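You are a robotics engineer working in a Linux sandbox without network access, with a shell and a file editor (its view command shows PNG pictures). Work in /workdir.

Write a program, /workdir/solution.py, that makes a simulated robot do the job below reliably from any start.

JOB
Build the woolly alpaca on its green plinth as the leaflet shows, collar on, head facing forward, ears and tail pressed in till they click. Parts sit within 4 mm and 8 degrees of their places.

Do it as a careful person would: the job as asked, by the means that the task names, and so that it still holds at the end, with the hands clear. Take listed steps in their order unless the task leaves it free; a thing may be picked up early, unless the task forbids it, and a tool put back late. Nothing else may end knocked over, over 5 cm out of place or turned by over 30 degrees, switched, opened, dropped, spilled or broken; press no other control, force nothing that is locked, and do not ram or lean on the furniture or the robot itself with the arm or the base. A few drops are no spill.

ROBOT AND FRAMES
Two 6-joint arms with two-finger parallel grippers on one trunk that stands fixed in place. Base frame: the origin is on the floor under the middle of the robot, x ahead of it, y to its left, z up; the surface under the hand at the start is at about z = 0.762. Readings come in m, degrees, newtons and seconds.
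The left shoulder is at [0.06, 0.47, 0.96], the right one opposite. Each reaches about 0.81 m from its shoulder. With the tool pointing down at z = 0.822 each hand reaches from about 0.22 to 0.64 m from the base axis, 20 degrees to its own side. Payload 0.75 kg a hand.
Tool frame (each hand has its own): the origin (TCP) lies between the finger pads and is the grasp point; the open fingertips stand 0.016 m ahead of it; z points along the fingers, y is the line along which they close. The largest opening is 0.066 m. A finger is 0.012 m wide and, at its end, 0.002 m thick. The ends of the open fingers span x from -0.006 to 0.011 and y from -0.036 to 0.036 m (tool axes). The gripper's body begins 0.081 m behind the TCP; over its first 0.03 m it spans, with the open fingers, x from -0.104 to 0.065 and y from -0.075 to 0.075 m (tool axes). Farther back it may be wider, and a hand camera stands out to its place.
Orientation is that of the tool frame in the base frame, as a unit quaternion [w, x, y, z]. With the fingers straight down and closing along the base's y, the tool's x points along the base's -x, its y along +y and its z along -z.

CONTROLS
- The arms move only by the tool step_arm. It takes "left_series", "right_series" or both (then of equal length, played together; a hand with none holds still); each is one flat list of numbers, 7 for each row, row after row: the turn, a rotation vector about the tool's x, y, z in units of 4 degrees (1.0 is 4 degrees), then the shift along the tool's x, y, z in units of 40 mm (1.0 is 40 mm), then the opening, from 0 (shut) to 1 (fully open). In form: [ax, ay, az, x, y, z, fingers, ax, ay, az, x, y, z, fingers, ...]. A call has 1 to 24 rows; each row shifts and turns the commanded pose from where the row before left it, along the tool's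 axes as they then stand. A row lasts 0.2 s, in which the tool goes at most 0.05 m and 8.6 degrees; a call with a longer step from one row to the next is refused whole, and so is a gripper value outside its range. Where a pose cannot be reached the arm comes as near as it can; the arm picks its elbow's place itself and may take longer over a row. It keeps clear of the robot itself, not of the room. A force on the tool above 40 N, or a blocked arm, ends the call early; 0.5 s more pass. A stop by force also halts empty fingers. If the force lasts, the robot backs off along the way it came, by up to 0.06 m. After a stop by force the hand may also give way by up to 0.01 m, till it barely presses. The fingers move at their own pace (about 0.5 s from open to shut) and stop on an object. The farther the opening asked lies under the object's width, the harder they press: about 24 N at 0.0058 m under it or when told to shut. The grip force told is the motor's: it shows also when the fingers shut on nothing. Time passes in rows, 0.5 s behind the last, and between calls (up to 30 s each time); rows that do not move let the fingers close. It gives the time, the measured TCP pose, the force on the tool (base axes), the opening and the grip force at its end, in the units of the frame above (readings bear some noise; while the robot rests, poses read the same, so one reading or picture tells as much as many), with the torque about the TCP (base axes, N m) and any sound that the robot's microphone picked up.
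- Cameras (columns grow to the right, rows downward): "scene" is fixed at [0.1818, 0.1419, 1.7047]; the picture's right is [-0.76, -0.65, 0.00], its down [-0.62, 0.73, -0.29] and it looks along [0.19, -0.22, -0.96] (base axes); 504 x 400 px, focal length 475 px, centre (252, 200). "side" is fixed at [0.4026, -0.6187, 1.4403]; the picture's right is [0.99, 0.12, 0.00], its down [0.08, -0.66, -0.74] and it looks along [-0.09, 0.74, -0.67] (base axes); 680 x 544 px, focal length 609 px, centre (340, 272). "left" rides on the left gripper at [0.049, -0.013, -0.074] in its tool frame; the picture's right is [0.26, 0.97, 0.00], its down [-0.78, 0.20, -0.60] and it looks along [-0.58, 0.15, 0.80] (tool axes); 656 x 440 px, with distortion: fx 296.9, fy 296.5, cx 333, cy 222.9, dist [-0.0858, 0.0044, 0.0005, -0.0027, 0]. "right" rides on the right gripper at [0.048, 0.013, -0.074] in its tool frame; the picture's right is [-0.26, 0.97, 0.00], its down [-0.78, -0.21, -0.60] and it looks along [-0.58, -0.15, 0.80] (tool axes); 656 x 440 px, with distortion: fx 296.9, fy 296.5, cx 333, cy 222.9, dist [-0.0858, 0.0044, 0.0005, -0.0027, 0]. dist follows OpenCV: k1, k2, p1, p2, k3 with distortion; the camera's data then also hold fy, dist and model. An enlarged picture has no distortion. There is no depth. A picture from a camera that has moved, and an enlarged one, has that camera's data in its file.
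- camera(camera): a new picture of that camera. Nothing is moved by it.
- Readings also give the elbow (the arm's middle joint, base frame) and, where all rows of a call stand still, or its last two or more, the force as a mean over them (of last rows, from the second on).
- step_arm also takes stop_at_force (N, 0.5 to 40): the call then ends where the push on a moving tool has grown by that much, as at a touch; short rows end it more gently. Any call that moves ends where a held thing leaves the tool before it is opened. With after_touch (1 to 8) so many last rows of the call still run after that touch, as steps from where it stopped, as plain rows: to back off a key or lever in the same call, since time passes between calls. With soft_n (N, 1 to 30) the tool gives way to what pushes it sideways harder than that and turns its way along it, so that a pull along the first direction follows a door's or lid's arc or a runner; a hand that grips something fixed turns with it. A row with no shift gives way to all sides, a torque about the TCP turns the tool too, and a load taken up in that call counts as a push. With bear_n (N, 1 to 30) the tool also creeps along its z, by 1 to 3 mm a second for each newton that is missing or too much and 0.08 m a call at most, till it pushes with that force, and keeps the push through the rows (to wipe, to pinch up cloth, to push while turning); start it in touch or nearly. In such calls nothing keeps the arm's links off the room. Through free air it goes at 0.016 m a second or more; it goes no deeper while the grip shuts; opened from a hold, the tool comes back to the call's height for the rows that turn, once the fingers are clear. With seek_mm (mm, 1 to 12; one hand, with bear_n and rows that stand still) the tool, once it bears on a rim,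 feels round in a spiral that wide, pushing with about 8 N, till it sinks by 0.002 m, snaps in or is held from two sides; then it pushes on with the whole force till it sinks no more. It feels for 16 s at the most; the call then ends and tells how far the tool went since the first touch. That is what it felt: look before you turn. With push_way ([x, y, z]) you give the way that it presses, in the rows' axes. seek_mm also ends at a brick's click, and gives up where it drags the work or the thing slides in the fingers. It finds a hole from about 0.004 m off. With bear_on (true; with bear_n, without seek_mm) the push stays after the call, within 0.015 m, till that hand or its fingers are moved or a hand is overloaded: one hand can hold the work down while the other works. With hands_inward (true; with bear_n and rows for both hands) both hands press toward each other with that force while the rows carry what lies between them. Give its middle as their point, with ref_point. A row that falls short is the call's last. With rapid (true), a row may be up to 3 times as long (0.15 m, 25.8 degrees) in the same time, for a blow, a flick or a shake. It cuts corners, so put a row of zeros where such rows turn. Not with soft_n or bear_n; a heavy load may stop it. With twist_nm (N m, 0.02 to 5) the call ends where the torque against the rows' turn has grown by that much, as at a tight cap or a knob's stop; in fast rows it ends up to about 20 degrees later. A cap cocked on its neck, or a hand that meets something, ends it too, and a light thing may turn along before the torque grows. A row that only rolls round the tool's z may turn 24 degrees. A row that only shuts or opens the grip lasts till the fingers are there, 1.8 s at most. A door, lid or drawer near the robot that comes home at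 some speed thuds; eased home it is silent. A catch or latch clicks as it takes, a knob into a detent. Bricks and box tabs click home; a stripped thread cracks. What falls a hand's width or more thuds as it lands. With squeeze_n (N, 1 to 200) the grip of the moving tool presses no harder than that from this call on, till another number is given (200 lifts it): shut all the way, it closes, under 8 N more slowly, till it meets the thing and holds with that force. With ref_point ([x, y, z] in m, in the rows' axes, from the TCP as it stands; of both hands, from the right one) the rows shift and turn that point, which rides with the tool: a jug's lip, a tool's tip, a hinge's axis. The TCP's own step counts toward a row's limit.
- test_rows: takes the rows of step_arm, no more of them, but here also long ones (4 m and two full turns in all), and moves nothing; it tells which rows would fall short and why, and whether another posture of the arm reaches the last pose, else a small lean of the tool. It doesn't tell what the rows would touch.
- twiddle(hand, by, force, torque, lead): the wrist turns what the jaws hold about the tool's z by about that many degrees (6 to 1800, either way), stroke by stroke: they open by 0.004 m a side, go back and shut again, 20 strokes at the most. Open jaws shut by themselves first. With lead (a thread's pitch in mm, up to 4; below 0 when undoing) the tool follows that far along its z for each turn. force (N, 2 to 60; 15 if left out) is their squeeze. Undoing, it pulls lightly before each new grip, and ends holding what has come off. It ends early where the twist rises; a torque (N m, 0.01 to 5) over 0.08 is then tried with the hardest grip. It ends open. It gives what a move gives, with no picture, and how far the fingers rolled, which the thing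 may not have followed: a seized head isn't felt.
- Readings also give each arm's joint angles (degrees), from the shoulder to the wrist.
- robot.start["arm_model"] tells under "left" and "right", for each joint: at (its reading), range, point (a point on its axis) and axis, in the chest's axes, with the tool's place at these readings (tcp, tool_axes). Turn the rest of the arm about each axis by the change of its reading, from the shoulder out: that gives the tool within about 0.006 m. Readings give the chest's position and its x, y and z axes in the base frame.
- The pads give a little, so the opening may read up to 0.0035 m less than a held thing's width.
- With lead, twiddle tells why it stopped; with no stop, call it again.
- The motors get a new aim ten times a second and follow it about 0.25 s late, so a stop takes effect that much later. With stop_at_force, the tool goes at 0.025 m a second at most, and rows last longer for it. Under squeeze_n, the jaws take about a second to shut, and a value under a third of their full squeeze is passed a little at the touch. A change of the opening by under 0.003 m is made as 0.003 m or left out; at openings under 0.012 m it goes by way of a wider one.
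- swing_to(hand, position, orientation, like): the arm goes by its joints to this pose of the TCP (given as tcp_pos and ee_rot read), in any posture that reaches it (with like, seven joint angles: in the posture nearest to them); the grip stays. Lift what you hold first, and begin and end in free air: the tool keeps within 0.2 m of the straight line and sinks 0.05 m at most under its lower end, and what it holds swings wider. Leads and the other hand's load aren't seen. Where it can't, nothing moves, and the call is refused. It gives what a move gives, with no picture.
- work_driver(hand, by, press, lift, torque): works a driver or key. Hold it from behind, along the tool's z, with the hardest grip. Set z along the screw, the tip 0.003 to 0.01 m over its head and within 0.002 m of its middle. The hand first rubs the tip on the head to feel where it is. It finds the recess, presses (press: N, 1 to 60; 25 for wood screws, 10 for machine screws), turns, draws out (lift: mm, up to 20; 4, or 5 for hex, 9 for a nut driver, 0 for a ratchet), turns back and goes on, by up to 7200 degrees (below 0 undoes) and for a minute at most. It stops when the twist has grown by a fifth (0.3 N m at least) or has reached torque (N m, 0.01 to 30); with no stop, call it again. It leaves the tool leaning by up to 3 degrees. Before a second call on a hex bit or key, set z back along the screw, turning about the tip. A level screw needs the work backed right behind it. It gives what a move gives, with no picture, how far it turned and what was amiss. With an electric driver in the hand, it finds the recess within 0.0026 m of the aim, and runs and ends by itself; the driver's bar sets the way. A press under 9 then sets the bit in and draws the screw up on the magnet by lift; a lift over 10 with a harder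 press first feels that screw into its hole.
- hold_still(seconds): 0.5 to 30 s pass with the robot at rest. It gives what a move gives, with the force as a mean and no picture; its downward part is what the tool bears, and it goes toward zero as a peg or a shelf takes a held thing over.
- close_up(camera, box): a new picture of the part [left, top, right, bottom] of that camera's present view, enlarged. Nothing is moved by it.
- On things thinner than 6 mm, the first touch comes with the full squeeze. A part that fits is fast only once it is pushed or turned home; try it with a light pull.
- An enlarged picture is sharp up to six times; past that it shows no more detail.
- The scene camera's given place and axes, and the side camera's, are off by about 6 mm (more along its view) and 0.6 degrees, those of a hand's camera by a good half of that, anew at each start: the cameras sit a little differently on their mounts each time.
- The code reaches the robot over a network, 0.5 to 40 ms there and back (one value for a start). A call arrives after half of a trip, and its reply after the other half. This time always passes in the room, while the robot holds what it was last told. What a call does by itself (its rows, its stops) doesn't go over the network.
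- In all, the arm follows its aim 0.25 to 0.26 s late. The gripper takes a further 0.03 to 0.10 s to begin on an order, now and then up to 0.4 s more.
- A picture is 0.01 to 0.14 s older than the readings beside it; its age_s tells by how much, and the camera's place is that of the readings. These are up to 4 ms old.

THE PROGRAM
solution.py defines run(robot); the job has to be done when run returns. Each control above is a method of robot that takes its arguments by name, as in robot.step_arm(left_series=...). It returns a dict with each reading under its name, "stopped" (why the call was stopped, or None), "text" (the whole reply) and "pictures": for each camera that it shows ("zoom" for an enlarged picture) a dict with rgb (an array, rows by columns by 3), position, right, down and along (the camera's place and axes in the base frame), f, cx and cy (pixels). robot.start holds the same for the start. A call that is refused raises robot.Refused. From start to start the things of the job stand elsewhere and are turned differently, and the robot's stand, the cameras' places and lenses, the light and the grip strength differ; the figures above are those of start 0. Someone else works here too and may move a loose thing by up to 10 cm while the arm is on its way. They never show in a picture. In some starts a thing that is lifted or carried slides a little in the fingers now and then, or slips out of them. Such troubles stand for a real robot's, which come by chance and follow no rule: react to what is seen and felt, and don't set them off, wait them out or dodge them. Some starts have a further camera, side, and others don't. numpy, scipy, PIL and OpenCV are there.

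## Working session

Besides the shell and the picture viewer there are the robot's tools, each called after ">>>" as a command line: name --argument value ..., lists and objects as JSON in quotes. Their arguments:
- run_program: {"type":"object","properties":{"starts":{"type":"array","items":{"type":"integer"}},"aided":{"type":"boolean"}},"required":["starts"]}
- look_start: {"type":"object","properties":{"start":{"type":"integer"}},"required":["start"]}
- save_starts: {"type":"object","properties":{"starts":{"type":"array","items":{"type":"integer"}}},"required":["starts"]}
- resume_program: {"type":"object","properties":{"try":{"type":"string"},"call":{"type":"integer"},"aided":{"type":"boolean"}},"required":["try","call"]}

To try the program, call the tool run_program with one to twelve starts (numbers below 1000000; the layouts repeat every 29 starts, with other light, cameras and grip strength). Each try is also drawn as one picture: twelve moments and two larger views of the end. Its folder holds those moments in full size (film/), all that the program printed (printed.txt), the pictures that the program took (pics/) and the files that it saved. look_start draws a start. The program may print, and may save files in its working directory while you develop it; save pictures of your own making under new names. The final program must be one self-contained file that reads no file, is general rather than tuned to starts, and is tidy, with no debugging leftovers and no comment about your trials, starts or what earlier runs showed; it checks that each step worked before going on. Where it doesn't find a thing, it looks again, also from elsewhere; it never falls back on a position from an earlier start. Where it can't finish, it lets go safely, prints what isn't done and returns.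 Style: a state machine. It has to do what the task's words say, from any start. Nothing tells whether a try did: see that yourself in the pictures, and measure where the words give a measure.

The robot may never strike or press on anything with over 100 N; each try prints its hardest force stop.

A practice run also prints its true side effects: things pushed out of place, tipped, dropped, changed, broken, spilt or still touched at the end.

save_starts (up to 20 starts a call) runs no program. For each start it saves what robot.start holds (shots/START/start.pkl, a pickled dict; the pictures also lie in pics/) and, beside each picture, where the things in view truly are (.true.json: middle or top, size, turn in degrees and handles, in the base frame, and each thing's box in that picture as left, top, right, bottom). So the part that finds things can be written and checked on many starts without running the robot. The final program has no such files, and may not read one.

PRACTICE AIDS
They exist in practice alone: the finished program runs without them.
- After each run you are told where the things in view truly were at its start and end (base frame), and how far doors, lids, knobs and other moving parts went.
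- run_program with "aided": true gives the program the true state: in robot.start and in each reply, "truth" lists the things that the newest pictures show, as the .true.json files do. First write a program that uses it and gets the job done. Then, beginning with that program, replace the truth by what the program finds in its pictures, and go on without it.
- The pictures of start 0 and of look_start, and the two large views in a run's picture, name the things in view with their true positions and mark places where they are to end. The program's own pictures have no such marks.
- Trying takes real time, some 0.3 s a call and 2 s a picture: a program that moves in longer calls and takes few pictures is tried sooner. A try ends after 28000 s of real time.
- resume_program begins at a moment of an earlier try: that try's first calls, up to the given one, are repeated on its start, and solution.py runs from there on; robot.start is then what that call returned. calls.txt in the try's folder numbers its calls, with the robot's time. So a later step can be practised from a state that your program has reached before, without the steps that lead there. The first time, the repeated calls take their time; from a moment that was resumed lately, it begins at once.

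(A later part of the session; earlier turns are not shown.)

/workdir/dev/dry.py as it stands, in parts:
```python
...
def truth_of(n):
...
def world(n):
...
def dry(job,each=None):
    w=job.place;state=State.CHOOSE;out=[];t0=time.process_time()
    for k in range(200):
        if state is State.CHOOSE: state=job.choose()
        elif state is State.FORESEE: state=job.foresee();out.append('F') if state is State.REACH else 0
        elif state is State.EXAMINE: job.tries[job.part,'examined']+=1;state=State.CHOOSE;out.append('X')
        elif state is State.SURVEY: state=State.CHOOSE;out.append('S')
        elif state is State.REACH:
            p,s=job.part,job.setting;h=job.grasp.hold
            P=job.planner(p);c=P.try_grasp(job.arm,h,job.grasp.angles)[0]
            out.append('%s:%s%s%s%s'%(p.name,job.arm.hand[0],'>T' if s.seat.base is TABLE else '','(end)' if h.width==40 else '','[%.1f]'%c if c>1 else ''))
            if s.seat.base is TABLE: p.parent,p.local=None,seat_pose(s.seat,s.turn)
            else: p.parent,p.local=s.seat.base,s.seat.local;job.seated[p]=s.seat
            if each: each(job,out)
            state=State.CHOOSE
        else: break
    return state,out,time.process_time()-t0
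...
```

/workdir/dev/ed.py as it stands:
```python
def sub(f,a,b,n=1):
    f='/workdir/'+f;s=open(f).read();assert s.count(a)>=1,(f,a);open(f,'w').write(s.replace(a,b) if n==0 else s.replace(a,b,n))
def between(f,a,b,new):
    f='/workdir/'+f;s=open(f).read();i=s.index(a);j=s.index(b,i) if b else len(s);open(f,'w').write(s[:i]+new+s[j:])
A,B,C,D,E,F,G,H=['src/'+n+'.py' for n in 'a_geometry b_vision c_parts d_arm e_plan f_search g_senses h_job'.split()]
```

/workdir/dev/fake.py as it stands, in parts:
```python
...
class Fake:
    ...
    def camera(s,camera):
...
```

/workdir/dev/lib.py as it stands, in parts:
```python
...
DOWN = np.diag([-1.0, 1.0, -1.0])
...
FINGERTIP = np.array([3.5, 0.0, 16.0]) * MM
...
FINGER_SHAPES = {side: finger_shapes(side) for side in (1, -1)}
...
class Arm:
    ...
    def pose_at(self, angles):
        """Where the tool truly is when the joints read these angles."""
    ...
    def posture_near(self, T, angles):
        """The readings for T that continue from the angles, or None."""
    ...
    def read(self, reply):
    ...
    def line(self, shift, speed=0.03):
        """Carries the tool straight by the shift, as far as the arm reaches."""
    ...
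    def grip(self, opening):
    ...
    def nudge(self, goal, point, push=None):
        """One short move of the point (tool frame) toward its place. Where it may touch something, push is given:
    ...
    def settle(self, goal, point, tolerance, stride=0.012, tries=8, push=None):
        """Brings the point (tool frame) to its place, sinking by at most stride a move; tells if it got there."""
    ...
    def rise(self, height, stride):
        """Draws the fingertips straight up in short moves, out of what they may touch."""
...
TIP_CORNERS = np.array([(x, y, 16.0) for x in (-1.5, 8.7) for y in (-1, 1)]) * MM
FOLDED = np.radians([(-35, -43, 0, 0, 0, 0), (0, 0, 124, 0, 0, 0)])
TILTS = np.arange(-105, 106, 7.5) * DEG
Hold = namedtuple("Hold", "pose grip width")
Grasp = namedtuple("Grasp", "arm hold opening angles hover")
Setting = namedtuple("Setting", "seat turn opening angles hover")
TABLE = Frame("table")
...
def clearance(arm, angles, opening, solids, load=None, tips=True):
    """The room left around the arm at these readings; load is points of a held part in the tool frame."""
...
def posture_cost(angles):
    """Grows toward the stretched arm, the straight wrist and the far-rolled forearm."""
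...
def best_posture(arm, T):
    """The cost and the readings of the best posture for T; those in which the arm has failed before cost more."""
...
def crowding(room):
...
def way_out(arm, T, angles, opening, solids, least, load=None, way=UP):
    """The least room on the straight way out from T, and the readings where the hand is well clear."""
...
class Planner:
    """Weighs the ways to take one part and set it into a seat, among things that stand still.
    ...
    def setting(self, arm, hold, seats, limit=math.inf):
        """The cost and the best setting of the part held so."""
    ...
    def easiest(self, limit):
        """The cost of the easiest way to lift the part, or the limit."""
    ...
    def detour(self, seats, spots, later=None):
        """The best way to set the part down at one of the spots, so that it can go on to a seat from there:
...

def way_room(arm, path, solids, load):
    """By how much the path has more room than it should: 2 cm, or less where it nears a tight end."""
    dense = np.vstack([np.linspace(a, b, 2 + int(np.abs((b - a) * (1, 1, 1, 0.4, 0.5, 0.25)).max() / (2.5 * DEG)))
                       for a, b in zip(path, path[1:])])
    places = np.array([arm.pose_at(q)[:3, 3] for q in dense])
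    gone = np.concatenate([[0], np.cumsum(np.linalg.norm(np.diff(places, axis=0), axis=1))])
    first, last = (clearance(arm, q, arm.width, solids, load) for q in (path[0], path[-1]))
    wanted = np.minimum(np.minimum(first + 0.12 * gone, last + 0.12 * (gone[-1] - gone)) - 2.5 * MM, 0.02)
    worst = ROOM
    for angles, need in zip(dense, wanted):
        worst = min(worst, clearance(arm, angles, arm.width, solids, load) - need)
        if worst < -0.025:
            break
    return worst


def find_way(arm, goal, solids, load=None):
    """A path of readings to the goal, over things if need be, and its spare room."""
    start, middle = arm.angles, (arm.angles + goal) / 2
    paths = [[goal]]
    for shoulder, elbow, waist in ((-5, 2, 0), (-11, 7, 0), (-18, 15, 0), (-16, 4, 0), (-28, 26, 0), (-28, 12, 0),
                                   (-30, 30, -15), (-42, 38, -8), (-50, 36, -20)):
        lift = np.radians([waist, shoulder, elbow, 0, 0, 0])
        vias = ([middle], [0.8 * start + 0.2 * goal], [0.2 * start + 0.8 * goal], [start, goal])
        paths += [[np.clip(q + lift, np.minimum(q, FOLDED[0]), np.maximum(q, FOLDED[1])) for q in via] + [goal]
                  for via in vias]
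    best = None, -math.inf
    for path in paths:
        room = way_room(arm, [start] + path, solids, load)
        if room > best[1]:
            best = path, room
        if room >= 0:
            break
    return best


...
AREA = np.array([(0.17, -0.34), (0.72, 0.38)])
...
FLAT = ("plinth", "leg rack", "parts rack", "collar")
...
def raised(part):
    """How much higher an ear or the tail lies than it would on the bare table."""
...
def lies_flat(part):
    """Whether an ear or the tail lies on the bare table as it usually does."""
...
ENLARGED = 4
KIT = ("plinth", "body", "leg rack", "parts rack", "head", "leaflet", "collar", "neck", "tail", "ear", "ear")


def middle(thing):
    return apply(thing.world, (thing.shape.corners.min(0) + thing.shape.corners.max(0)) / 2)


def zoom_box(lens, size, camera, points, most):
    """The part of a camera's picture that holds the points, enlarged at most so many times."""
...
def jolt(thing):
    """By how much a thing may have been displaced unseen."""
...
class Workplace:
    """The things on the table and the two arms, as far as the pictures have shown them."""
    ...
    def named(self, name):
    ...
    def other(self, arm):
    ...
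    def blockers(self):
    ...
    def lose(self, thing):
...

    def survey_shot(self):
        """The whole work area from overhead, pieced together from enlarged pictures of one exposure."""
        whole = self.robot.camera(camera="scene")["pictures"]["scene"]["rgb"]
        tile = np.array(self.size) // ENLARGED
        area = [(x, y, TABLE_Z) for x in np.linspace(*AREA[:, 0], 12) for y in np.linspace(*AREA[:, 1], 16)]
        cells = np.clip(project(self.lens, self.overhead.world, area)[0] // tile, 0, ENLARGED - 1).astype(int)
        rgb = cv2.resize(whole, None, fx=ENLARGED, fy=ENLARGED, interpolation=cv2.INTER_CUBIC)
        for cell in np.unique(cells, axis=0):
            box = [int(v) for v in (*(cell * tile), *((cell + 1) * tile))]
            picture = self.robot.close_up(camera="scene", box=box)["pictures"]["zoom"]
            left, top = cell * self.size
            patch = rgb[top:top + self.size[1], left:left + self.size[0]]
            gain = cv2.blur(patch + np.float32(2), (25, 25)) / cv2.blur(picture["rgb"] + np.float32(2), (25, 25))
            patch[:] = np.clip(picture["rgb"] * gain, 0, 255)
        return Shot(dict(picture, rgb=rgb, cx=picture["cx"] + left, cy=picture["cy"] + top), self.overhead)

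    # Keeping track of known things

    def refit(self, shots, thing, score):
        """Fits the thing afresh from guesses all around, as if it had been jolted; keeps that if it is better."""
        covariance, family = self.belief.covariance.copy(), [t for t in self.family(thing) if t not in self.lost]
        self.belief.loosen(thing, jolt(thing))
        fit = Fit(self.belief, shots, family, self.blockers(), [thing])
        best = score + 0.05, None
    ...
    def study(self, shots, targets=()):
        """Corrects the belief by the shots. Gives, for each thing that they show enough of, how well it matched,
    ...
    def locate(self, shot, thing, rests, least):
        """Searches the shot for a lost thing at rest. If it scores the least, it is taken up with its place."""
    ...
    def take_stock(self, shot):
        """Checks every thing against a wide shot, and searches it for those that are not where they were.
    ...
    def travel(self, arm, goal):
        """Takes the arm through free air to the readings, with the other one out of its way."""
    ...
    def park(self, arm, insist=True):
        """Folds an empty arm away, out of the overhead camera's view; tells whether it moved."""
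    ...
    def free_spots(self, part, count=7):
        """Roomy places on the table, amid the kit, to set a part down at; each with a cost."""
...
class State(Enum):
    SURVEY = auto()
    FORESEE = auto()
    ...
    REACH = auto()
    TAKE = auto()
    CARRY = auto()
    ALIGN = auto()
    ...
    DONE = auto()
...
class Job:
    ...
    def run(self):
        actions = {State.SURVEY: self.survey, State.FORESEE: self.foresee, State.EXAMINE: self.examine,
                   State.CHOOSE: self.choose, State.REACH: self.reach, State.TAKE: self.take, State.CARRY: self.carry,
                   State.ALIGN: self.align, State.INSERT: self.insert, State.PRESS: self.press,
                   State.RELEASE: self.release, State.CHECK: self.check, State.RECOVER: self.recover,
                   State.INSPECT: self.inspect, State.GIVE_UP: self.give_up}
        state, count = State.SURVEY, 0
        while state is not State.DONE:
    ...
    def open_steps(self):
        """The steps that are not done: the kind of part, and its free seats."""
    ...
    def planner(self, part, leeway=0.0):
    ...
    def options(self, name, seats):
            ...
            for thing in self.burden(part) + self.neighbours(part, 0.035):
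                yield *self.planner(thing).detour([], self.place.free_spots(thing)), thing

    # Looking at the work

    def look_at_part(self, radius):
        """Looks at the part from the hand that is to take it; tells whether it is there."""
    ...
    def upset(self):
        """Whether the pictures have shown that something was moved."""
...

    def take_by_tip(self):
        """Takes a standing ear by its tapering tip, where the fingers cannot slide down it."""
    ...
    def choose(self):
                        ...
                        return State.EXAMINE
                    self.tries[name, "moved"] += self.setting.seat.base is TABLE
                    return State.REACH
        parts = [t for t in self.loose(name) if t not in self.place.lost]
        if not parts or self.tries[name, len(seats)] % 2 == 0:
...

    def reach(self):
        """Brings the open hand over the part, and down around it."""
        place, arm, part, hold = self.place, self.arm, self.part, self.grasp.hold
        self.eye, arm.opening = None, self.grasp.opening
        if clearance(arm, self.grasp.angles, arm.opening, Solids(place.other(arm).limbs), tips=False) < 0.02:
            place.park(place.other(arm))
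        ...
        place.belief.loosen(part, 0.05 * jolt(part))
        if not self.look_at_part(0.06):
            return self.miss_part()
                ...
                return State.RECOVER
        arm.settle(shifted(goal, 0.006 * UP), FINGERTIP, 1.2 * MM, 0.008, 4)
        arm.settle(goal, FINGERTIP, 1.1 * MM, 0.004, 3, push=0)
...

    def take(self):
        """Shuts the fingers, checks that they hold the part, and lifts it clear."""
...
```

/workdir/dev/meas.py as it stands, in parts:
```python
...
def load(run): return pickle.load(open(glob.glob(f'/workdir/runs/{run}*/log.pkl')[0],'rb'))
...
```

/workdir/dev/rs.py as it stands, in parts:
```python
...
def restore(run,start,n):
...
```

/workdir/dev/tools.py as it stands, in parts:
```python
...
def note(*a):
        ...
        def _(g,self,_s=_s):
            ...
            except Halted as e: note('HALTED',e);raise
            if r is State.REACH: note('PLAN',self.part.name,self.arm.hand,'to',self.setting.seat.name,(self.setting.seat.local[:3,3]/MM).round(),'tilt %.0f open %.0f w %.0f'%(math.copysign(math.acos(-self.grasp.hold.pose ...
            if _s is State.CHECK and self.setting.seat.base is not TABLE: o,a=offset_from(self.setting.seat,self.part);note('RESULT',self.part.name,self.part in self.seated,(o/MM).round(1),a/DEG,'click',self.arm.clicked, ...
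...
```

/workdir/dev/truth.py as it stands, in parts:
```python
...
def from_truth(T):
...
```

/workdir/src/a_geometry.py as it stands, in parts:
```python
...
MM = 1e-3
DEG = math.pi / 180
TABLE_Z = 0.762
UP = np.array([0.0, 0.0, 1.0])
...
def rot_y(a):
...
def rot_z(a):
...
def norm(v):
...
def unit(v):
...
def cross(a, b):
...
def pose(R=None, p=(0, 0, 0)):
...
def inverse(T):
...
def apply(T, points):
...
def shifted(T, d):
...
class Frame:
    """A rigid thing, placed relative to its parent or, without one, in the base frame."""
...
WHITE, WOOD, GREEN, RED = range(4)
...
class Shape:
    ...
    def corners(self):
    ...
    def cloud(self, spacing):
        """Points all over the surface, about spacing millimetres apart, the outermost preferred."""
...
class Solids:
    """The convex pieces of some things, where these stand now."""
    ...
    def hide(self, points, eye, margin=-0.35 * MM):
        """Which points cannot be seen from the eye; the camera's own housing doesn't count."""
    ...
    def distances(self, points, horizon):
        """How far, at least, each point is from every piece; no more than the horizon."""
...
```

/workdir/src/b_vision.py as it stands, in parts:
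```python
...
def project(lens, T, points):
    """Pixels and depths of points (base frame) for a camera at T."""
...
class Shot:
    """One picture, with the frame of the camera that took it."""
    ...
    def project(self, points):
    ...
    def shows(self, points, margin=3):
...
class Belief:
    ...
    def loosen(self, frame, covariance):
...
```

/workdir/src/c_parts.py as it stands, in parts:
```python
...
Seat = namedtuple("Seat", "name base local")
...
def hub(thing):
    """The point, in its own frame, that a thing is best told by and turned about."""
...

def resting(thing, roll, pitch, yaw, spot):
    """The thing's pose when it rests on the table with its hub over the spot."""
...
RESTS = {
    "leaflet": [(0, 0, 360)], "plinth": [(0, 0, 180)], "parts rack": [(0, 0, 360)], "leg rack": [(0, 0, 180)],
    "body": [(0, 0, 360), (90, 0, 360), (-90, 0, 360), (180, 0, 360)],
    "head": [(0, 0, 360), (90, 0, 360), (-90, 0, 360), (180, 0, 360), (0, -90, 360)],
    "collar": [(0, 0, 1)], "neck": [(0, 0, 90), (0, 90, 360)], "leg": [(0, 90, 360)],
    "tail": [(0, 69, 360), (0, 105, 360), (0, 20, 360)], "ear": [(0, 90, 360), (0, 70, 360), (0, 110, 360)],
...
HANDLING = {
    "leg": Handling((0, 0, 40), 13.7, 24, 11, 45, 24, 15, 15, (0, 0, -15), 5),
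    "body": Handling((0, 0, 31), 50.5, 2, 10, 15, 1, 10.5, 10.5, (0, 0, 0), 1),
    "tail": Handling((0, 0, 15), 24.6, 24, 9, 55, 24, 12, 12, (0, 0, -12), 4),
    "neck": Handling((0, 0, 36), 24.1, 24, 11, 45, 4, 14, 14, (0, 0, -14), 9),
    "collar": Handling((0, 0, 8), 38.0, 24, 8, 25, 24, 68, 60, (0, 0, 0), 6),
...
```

```bash
cd /workdir && python3 - <<'E'
exec(open('dev/ed.py').read())
sub(E,'''FOLDED = ''','''SHUT_TIPS = np.vstack([tip.cloud(4.5) for tip, _ in FINGER_SHAPES.values()])
FOLDED = ''')
sub(E,'''def way_room(arm''','''class Shover(Planner):
    """Weighs the ways to push a part that no grasp reaches, with shut fingertips, to where there is more room."""

    def crowded(self, shift):
        """How hemmed in the part is once it is shifted so: by anything beside it, and by tall things nearby."""
        points, spot = apply(self.part.world, self.part.shape.cloud(6)) + shift, middle(self.part) + shift
        return (4 - self.around.distances(points, 0.02).min() / 0.01
                - self.around.distances((spot + 0.11 * UP)[None], 0.1)[0] / 0.05)

    def slides(self, way):
        """The lengths by which the part can slide that way, amid the kit and no nearer to anything than it is."""
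        points = apply(self.part.world, self.part.shape.cloud(4))
        least = self.around.distances(points, 3 * MM).min() - MM
        kit = [middle(t)[:2] for t in self.others + [self.part] if t.name in HANDLING or t.name in FLAT]
        kit = np.array(kit + [(0.26, 0.0), (0.58, 0.28)])
        for length in np.arange(0.015, 0.11, 0.015):
            spot = (middle(self.part) + length * way)[:2]
            if ((spot < kit.min(0) - MM).any() or (spot > kit.max(0) + MM).any()
                    or self.around.distances(points + length * way, 3 * MM).min() < least):
                return
            yield length

    def over_middle(self, R):
        """The shut hand, turned by R, with its fingertips at the part's middle and just above what that lies on."""
        floor = max(apply(self.part.world, self.part.shape.corners)[:, 2].min(), TABLE_Z)
        return pose(R, (*(middle(self.part) - R @ FINGERTIP)[:2], floor + 2.5 * MM - (SHUT_TIPS @ R[2]).min()))

    def behind(self, T, way):
        """T drawn back against the way till it is just clear of the part, and how far from their ends the fingers
        then touch it."""
        backs = np.arange(np.linalg.norm(np.ptp(self.part.shape.corners, axis=0)) / 2 + 0.03, 0, -0.002)
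        points = apply(T, SHUT_TIPS) - backs[:, None, None] * way
        gaps = Solids([self.part]).distances(points.reshape(-1, 3), 4 * MM).reshape(points.shape[:2])
        first = np.argmax(gaps.min(1) < 3 * MM)
        return shifted(T, -(backs[first] + 2 * MM) * way), FINGERTIP[2] - SHUT_TIPS[np.argmin(gaps[first]), 2]

    def pushes(self, hands, way):
        """For each length that the part can be pushed that way, the least cost and its grasp."""
        lengths, found = list(self.slides(way)), {}
        for wish, arm, T in hands if lengths else ():
            if wish >= found.get(lengths[-1], (math.inf,))[0]:
                break
            T, touch = self.behind(T, way)
            cost, angles = best_posture(arm, T)
            if cost > 8 or touch > 0.025:
                continue
            room, hover = way_out(arm, T, angles, 0, self.all, 0.03)
            grasp = Grasp(arm, Hold(inverse(self.part.world) @ T, hub(self.part) / MM, 0), 0.0, angles, hover)
            for length in lengths if room > 0 else ():
                onward = arm.posture_near(shifted(T, (length + 4 * MM) * way), angles)
                if onward is None or posture_cost(onward) > 8:
                    break
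                room = min(room, clearance(arm, onward, 0, self.around, tips=False))
                cost = wish + (touch / 0.015) ** 2 + crowding(room + self.leeway)
                if cost < found.get(length, (math.inf,))[0]:
                    found[length] = cost, grasp
        return found

    def shove(self):
        """The cost, grasp and setting of the best push; the last two are None if no push gives more room."""
        hands, options, best = [], [], (math.inf, None, None)
        leans = [(0, 0)] + list(itertools.product(range(15, 76, 15), range(0, 360, 30)))
        for (lean, bearing), spin, arm in itertools.product(leans, range(0, 360, 30), self.arms):
            T = self.over_middle(rot_z(bearing * DEG) @ rot_y(lean * DEG) @ rot_z(spin * DEG) @ DOWN)
            cost, angles = best_posture(arm, T)
            if cost < 4 and clearance(arm, angles, 0, self.around, tips=False) > -0.012:
                hands.append((0.6 * cost + (lean / 70) ** 2, arm, T))
        hands.sort(key=lambda hand: hand[0])
        for way in (rot_z(a * DEG)[:, 0] for a in range(0, 360, 15)):
            options += [(0.5 * cost + self.crowded(length * way) + 15 * length, length * way, grasp)
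                        for length, (cost, grasp) in self.pushes(hands, way).items()]
        for cost, shift, grasp in sorted(options, key=lambda option: option[0])[:40]:
            if cost < best[0]:
                pushed = Frame(self.part.name, shifted(self.part.world, shift), shape=self.part.shape)
                taking = Planner(pushed, self.others, self.arms, -MM).easiest(7)
                if cost + taking < best[0] and (taking < 7 or self.crowded(shift) < self.crowded(0) - 0.2):
                    best = cost + taking, grasp, Setting(Seat("shove", TABLE, pushed.local), 0, 0.0, grasp.angles, None)
        return best


def way_room(arm''')
sub(H,'''    TAKE = auto()
''','''    SHOVE = auto()
    TAKE = auto()
''')
between(H,'        actions = {','        state, count =','''        actions = {State.SURVEY: self.survey, State.FORESEE: self.foresee, State.EXAMINE: self.examine,
                   State.CHOOSE: self.choose, State.REACH: self.reach, State.SHOVE: self.shove, State.TAKE: self.take,
                   State.CARRY: self.carry, State.ALIGN: self.align, State.INSERT: self.insert, State.PRESS: self.press,
                   State.RELEASE: self.release, State.CHECK: self.check, State.RECOVER: self.recover,
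                   State.INSPECT: self.inspect, State.GIVE_UP: self.give_up}
''')
sub(H,'''                yield *self.planner(thing).detour([], self.place.free_spots(thing)), thing
''','''                yield *self.planner(thing).detour([], self.place.free_spots(thing)), thing
        for part in parts:
            if part.parent is None and self.tries[part, "examined"]:
                yield *Shover(part, self.place.things, self.place.arms, self.leeway).shove(), part
''')
sub(H,'''                    self.tries[name, "moved"] += self.setting.seat.base is TABLE
                    return State.REACH
''','''                    if self.setting.seat.name == "shove":
                        return State.SHOVE
                    self.tries[name, "moved"] += self.setting.seat.base is TABLE
                    return State.REACH
''')
between(H,'''    def reach(self):''','''        if not self.look_at_part(0.06):''','''    def reach(self):
        """Brings the open hand over the part, and down around it."""
        arm, part, hold = self.arm, self.part, self.grasp.hold
        self.approach()
''')
between(H,'''        arm.settle(shifted(goal, 0.006 * UP), FINGERTIP, 1.2 * MM, 0.008, 4)''','''    def take(self):''','''        return State.TAKE if self.descend(goal) else State.RECOVER

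    def shove(self):
        """Sets the shut fingertips down behind the part, pushes it over the table, and goes back the same way."""
        arm, part = self.arm, self.part
        start, spot = part.world @ self.grasp.hold.pose, middle(part)
        shift = self.setting.seat.local[:3, 3] - part.world[:3, 3]
        arm.grip(0)
        self.approach()
        if self.look_at_part(0.06) is False or norm(middle(part) - spot) > 6 * MM or self.upset():
            return State.SURVEY
        start = shifted(start, (middle(part) - spot) * (1, 1, 0))
        if not (arm.settle(shifted(start, 0.012 * UP), FINGERTIP, 1.5 * MM) and self.descend(start)):
            return State.RECOVER
        path = np.linspace(np.zeros(3), shift + 4 * MM * unit(shift), 3 + int(norm(shift) / 0.008))
        part.local = shifted(part.local, shift)
        self.place.lose(part)
        for step in [*path[1:], *path[-2::-2], path[0]]:
            arm.nudge(shifted(start, step), FINGERTIP, 0)
        arm.rise(0.012, 0.006)
        arm.line(max(arm.pose_at(self.grasp.hover)[2, 3] - arm.tool.world[2, 3], 0.02) * UP)
        return State.SURVEY

''')
sub(H,'''    def take_by_tip(self):''','''    def approach(self):
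        """Brings the hand over its grasp."""
        place, arm = self.place, self.arm
        self.eye, arm.opening = None, self.grasp.opening
        if clearance(arm, self.grasp.angles, arm.opening, Solids(place.other(arm).limbs), tips=False) < 0.02:
            place.park(place.other(arm))
        place.travel(arm, self.grasp.hover)
        place.belief.loosen(self.part, 0.05 * jolt(self.part))

    def descend(self, goal):
        """Lowers the fingertips the last bit of the way, lightly; tells whether they got there."""
        self.arm.settle(shifted(goal, 0.006 * UP), FINGERTIP, 1.2 * MM, 0.008, 4)
        self.arm.settle(goal, FINGERTIP, 1.1 * MM, 0.004, 3, push=0)
        miss = self.arm.miss(goal, FINGERTIP)
        return norm(miss[:2]) < 2.7 * MM and miss[2] > -4.5 * MM

    def take_by_tip(self):''')
sub(H,'''    # Looking at the work
''','''    # Looking at the work, and handling it
''')
# middle() is needed by the planner too
sub(G,'''def middle(thing):
    return apply(thing.world, (thing.shape.corners.min(0) + thing.shape.corners.max(0)) / 2)


''','')
sub(C,'''def resting(thing''','''def middle(thing):
    return apply(thing.world, (thing.shape.corners.min(0) + thing.shape.corners.max(0)) / 2)


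def resting(thing''')
sub(E,'''    start, middle = arm.angles, (arm.angles + goal) / 2''','''    start, halfway = arm.angles, (arm.angles + goal) / 2''')
sub(E,'''vias = ([middle],''','''vias = ([halfway],''')
sub('dev/tools.py','''            if r is State.REACH: note(''','''            if r is State.SHOVE: note('SHOVE',self.part.name,self.arm.hand,(middle(self.part)/MM).round(),((self.setting.seat.local-self.part.world)[:3,3]/MM).round(),(self.part.world@self.grasp.hold.pose)[:3,2],'%.1fs'%(time.process_time()-t))
            if r is State.REACH: note(''')
sub('dev/dry.py','''        elif state is State.REACH:''','''        elif state is State.SHOVE:
            p=job.part;d=(job.setting.seat.local-p.world)[:3,3];out.append('SHOVE(%s %.0fmm)'%(p.name,norm(d)/MM));p.local=job.setting.seat.local;state=State.CHOOSE
        elif state is State.REACH:''')
E
cat > dev/p1.py <<'E'
exec(open('/workdir/dev/rs.py').read())
for a,name in (((22,102,464),'head'),((22,107,720),'ear')):
    job,w,shots,t=restore(*a)
    part=[p for p in w.named(name) if p.parent is None][0];t0=time.time()
    c,g,s=Shover(part,w.things,w.arms).shove()
    print(c,time.time()-t0)
    if g:
        T=part.world@g.hold.pose
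        print(g.arm.hand,middle(part)/MM,(s.seat.local-part.world)[:3,3]/MM,'tip',apply(T,FINGERTIP)/MM,T[:3,:3].round(2),np.degrees(g.angles))
        part.local=s.seat.local;n,seats=job.open_steps()[0];print([ (o[0],o[2].seat.name) for o in job.options(n,seats) if o[1]][:1])
E
python3 dev/p1.py
```

```text
1.2680723269510163 11.6810622215271
left [508.58  52.05 777.85] [ 38.97 -22.5    0.  ] tip [477.39  70.06 765.22] [[-0.06 -0.97  0.25]
 [-0.9  -0.06 -0.43]
 [ 0.43 -0.25 -0.87]] [ 40.88  41.84  88.48  22.76  21.98 110.93]
[(np.float64(0.329345876321802), 'head')]
inf 7.992167711257935
```

```bash
cd /workdir && cat > dev/p3.py <<'E'
exec(open('/workdir/dev/rs.py').read())
job,w,shots,t=restore(22,107,720)
part=[p for p in w.named('ear') if p.parent is None][0]
S=Shover(part,w.things,w.arms)
print(middle(part)/MM,part.world[:3,2],w.named('parts rack')[0].world[:3,3]/MM)
hands=[]
leans = [(0, 0)] + list(itertools.product(range(15, 76, 15), range(0, 360, 30)))
for (lean, bearing), spin, arm in itertools.product(leans, range(0, 360, 30), S.arms):
    T = S.over_middle(rot_z(bearing * DEG) @ rot_y(lean * DEG) @ rot_z(spin * DEG) @ DOWN)
    cost, angles = best_posture(arm, T)
    if cost<8:
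        c=clearance(arm, angles, 0, S.around, tips=False)
        if c>-0.012: hands.append((c,cost,lean,bearing,spin,arm,T))
hands.sort(key=lambda h:-h[0]);print(len(hands))
for h in hands[:8]: print('%.1f %.1f'%(h[0]/MM,h[1]),h[2:5],h[5].hand)
for a in range(0,360,15):
    way=rot_z(a*DEG)[:,0];L=list(S.slides(way))
    if not L: continue
    out=[]
    for h in hands:
        T,touch=S.behind(h[6],way);cost,angles=best_posture(h[5],T)
        if cost<8: out.append((round(clearance(h[5],angles,0,S.all,tips=False)/MM,1),round(way_out(h[5],T,angles,0,S.all,.03)[0]/MM,1),round(touch/MM),h[2:5],h[5].hand[0]))
    print(a,len(L),[tuple(float(v) if isinstance(v,float) else v for v in o) for o in sorted(out,reverse=True)[:2]])
E
python3 dev/p3.py
```

```text
[470.4  -73.18 768.2 ] [-0.94  0.34  0.  ] [ 478.62 -125.5   761.82]
192
-1.0 0.4 (45, 150, 90) left
-1.9 0.3 (30, 150, 120) left
-2.9 0.2 (30, 180, 270) right
-3.5 0.1 (15, 180, 300) right
-3.6 0.8 (45, 180, 240) right
-3.6 0.2 (15, 150, 60) right
-3.6 0.0 (15, 180, 210) right
-4.2 0.8 (45, 180, 270) right
0 7 [(1.1, 1.1, 4, (30, 150, 30), 'r'), (0.1, 0.1, 4, (45, 150, 120), 'r')]
15 7 [(-0.8, -0.9, 4, (60, 150, 210), 'l'), (-3.7, -inf, 7, (60, 150, 180), 'r')]
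30 7 [(-3.6, -inf, 7, (60, 150, 210), 'l'), (-3.7, -inf, 7, (60, 150, 180), 'r')]
45 3 [(-6.9, -inf, 11, (60, 150, 210), 'l'), (-8.3, -inf, 13, (60, 150, 180), 'r')]
60 2 [(-9.4, -inf, 13, (60, 150, 210), 'r'), (-9.4, -inf, 13, (60, 150, 210), 'l')]
75 2 [(-10.1, -inf, 7, (0, 0, 330), 'r'), (-10.1, -inf, 4, (0, 0, 270), 'r')]
90 2 [(-10.1, -inf, 4, (0, 0, 330), 'r'), (-10.1, -inf, 4, (0, 0, 270), 'r')]
105 2 [(-10.1, -inf, 4, (0, 0, 330), 'r'), (-10.1, -inf, 4, (0, 0, 270), 'r')]
120 3 [(-10.1, -inf, 7, (0, 0, 270), 'r'), (-10.1, -inf, 4, (0, 0, 330), 'r')]
135 7 [(-10.1, -inf, 7, (0, 0, 270), 'r'), (-10.1, -inf, 4, (0, 0, 330), 'r')]
150 7 [(-10.1, -inf, 7, (0, 0, 330), 'r'), (-10.1, -inf, 7, (0, 0, 240), 'r')]
165 7 [(-9.0, -inf, 7, (0, 0, 330), 'r'), (-9.1, -inf, 7, (15, 210, 180), 'r')]
180 7 [(-3.7, -inf, 4, (15, 300, 150), 'r'), (-4.1, -inf, 4, (0, 0, 270), 'r')]
```

```bash
cd /workdir && python3 - <<'E'
exec(open('dev/ed.py').read())
sub(E,'''        for wish, arm, T in hands if lengths else ():
            if wish >= found.get(lengths[-1], (math.inf,))[0]:
                break
            T, touch = self.behind(T, way)
''','''        for wish, arm, T, aside in hands if lengths else ():
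            if wish >= found.get(lengths[-1], (math.inf,))[0]:
                break
            T, touch = self.behind(shifted(T, aside * cross(UP, way)), way)
''')
sub(E,'''lengths if room > 0 else ():''','''lengths if room + self.leeway > 0 else ():''')
sub(E,'''                hands.append((0.6 * cost + (lean / 70) ** 2, arm, T))
''','''                hands += [(0.6 * cost + (lean / 70) ** 2 + abs(aside) / 4, arm, T, aside * MM) for aside in (0, 5, -5)]
''')
E
python3 dev/p1.py
```

```text
1.2680723269510163 24.057980060577393
left [508.58  52.05 777.85] [ 38.97 -22.5    0.  ] tip [477.39  70.06 765.22] [[-0.06 -0.97  0.25]
 [-0.9  -0.06 -0.43]
 [ 0.43 -0.25 -0.87]] [ 40.88  41.84  88.48  22.76  21.98 110.93]
[(np.float64(0.329345876321802), 'head')]
inf 27.2303683757782
```

```bash
cd /workdir && cat >> dev/p3.py <<'E'
print('---')
H=sorted([(0.6*h[1]+(h[2]/70)**2+abs(a)/4,h[5],h[6],a*MM) for h in hands if h[1]<4 for a in (0,5,-5)],key=lambda h:h[0])
for a in (0,15,30,165,180):
    way=rot_z(a*DEG)[:,0];print(a,{round(k,3):round(v[0],1) for k,v in S.pushes(H,way).items()})
    out=[]
    for wish,arm,T0,aside in H:
        T,touch=S.behind(shifted(T0,aside*cross(UP,way)),way);cost,angles=best_posture(arm,T)
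        if cost<8:
            r=way_out(arm,T,angles,0,S.all,.03)[0]
            if r>0:
                q=[arm.posture_near(shifted(T,(L+.004)*way),angles) for L in (.015,.03,.045)]
                out.append((round(r/MM,1),aside,T[:3,2].round(2),[None if x is None else round(clearance(arm,x,0,S.around,tips=False)/MM,1) for x in q]))
    for o in sorted(out,key=lambda o:-o[0])[:4]: print('   ',o)
E
sed -i 's/^for a in range(0,360,15):/for a in ():/' dev/p3.py; python3 dev/p3.py | sed 's/np.float64//g' | tail -22
```

```text
[470.4  -73.18 768.2 ] [-0.94  0.34  0.  ] [ 478.62 -125.5   761.82]
192
-1.0 0.4 (45, 150, 90) left
-1.9 0.3 (30, 150, 120) left
-2.9 0.2 (30, 180, 270) right
-3.5 0.1 (15, 180, 300) right
-3.6 0.8 (45, 180, 240) right
-3.6 0.2 (15, 150, 60) right
-3.6 0.0 (15, 180, 210) right
-4.2 0.8 (45, 180, 270) right
---
0 {(0.015): (3.7)}
    ((3.6), 0.005, array([ 0.43, -0.25, -0.87]), [(-0.4), (-12.9), (-20.2)])
    ((2.9), 0.005, array([ 0.43, -0.25, -0.87]), [(0.2), (-5.3), None])
    ((2.7), 0.005, array([ 0.5 , -0.  , -0.87]), [(1.2), (-11.5), (-22.0)])
    ((1.9), 0.005, array([ 0.61, -0.35, -0.71]), [(0.4), (-4.7), (-15.0)])
15 {}
    ((0.2), 0.005, array([ 0.61, -0.35, -0.71]), [(-7.3), (-12.9), (-17.8)])
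    ((0.2), 0.005, array([ 0.61, -0.35, -0.71]), [(-7.3), (-12.9), (-17.8)])
30 {}
165 {}
180 {}
```

```bash
cd /workdir && cat > dev/ears.py <<'E'
import sys,re
sys.argv=sys.argv[:1]+[];half=int(__import__('os').environ['H'])
exec(open('/workdir/dev/dry.py').read())
jobs=[]
for d in sorted(glob.glob('/workdir/runs/0[12][0-9]_start*')):
    r,s=re.findall(r'(\d+)_start(\d+)',d)[0];r=int(r);s=int(s)
    if r<16 or not os.path.exists(d+'/trace.txt'): continue
    L=open(d+'/trace.txt').read().split('\n');moved=False
    for l in L:
        if 'PLAN ear' in l: break
        m=re.match(r'\[(\d+)\] locate ear',l)
        if m and (r,s,int(m[1])) not in jobs: jobs.append((r,s,int(m[1])))
for r,s,n in jobs[half::2]:
    try: job,w,shots,t=restore(r,s,n)
    except Exception as e: continue
    if shots[0].camera is w.overhead: continue
    ear=[e for e in w.named('ear') if e in w.lost]
    if not ear: continue
    ear=ear[0];T=[np.array(x['centre']) for x in truth_of(s%29) if x['name']=='alpaca ear']
    T=[p for p in T if all(norm(p-middle(e))>.02 for e in w.named('ear') if e not in w.lost)]
    vis=[bool(shots[0].shows(p[None],10)[0] and not Solids(w.blockers()).hide(p[None]+.004*UP,shots[0].camera.world[:3,3])[0]) for p in T]
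    sc=w.locate(shots[0],ear,RESTS['ear'],0.3)
    if ear in w.lost: print(r,s,n,'none vis',any(vis),flush=True);continue
    p=middle(ear);dist=min([norm(p-q) for q in T] or [1])
    print(r,s,n,'%.2f'%sc,'TRUE' if dist<.02 else 'false','vis',any(vis),'raised %.0f'%(raised(ear)/MM),'flat',lies_flat(ear),(p/MM).round(),'agree %.2f'%w.study(shots,[ear]).get(ear,-1),flush=True)
E
(H=0 timeout 550 python3 dev/ears.py > /tmp/e0.txt 2>&1 & H=1 timeout 550 python3 dev/ears.py > /tmp/e1.txt 2>&1; wait); cat /tmp/e0.txt /tmp/e1.txt | wc -l; cat /tmp/e0.txt /tmp/e1.txt | awk '$4>=0.47 || /vis True/' | grep -v "none vis False" | sort -k4,4r
```

```text
16
20 43 45 0.65 TRUE vis True raised 10 flat False [378. -51. 777.] agree 0.66
22 107 63 0.61 TRUE vis True raised 0 flat True [476. -74. 768.] agree 0.71
22 107 47 0.60 TRUE vis True raised 0 flat True [465. -68. 768.] agree 0.65
22 107 49 0.58 false vis False raised 9 flat False [ 492. -180.  778.] agree 0.54
22 107 55 0.57 false vis False raised 7 flat False [ 347. -125.  774.] agree 0.61
22 107 51 0.47 false vis False raised 6 flat False [534. 151. 775.] agree 0.48
22 107 53 0.47 false vis False raised 0 flat True [411.  54. 768.] agree 0.53
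22 107 67 0.47 false vis False raised 3 flat False [492. 170. 771.] agree 0.39
```

```bash
cd /workdir && cat > dev/stitch.py <<'E'
import sys
exec(open('/workdir/dev/rs.py').read())
class Replay:
    Refused=Exception
    def __init__(s,d,n):
        s.fs=sorted(glob.glob(f'/workdir/runs/{d}/pics/*.png'));s.k=[i for i,f in enumerate(s.fs) if f.endswith('scene.png')][1]
        s.start=pickle.load(open(f'/workdir/shots/{n%29}/start.pkl','rb'));s.start['pictures']['scene']=s.pic([f for f in s.fs if f.endswith('000_scene.png')][0])
    def pic(s,f):
        p={a:np.array(b) if isinstance(b,list) else b for a,b in json.load(open(f[:-3]+'json')).items()};p['rgb']=np.ascontiguousarray(cv2.imread(f)[:,:,::-1]);return p
    def camera(s,camera): s.k+=1;return {'pictures':{'scene':s.pic(s.fs[s.k-1])}}
    def close_up(s,camera,box): s.k+=1;return {'pictures':{'zoom':s.pic(s.fs[s.k-1])}}
def tints(sh):
    im=cv2.resize(np.clip(sh.rgb[:,:,::-1]*min(1,255/np.percentile(sh.rgb,99)),0,255).astype(np.uint8),None,fx=.5,fy=.5,interpolation=cv2.INTER_AREA)
    T=sh.tint_maps>0
    o=np.zeros_like(im);o[T[WHITE]]=(255,255,255);o[T[WOOD]]=(60,120,170);o[T[GREEN]]=(0,255,0);o[T[RED]]=(0,0,255)
    return cv2.resize(np.hstack([im,o]),None,fx=.75,fy=.75,interpolation=cv2.INTER_AREA)
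for a in sys.argv[1:]:
    r,n=map(int,a.split('_'));w=Workplace(Replay('%03d_start%d'%(r,n),n));sh=w.survey_shot();S={};g=w.locate
    def loc(shot,thing,rests,least): S[thing]=g(shot,thing,rests,least);return S[thing]
    w.locate=loc;w.take_stock(sh)
    sys.argv=sys.argv[:1];T=[]
    for c in ('scene','side','left','right'):
        f=f'/workdir/shots/{n%29}/pics/000_{c}.true.json'
        if os.path.exists(f): d=json.load(open(f));T+=d if isinstance(d,list) else d.get('things',d)
    F=from_truth(T)
    print(a,' '.join('%s%s=%.2f'%(t.name[:6],'(LOST)' if t in w.lost else '(BAD)' if min([norm(middle(t)-middle(f)) for f in F if f.name==t.name] or [0])>.04 else '',S.get(t,-1)) for t in w.kit if t.name!='leg'),flush=True)
    cv2.imwrite('/workdir/m.png',tints(sh))
E
python3 - <<'E'
exec(open('/workdir/dev/ed.py').read())
between(G,'    def survey_shot(self):','    # Keeping track','''    def survey_shot(self):
        """The whole work area from overhead, pieced together from enlarged pictures. They are brought to the whole
        picture's exposure, but keep the highlights that are blown out in it."""
        whole = self.robot.camera(camera="scene")["pictures"]["scene"]["rgb"]
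        tile = np.array(self.size) // ENLARGED
        area = [(x, y, TABLE_Z) for x in np.linspace(*AREA[:, 0], 12) for y in np.linspace(*AREA[:, 1], 16)]
        cells = np.clip(project(self.lens, self.overhead.world, area)[0] // tile, 0, ENLARGED - 1).astype(int)
        rgb = np.float32(cv2.resize(whole, None, fx=ENLARGED, fy=ENLARGED, interpolation=cv2.INTER_CUBIC))
        for cell in np.unique(cells, axis=0):
            box = [int(v) for v in (*(cell * tile), *((cell + 1) * tile))]
            picture = self.robot.close_up(camera="scene", box=box)["pictures"]["zoom"]
            left, top = cell * self.size
            patch, sharp = rgb[top:top + self.size[1], left:left + self.size[0]], np.float32(picture["rgb"])
            fair = np.maximum(patch, sharp) < 240
            sharp *= (patch[fair].sum() + 1) / (sharp[fair].sum() + 1)
            patch[:] = sharp * cv2.blur(patch + 2, (25, 25)) / cv2.blur(np.minimum(sharp, 255) + 2, (25, 25))
        return Shot(dict(picture, rgb=rgb, cx=picture["cx"] + left, cy=picture["cy"] + top), self.overhead)

''')
sub(G,'''KIT = ("plinth", "body", "leg rack", "parts rack", "head", "leaflet", "collar",''','''KIT = ("leaflet", "plinth", "body", "leg rack", "parts rack", "head", "collar",''')
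E
python3 dev/stitch.py 22_101
```

```text
22_101 leafle=0.99 plinth=0.96 body=0.76 leg ra=0.86 parts =0.93 head=0.94 collar(LOST)=0.00 neck=0.95 tail=0.77 ear=0.76 ear(BAD)=0.67
```

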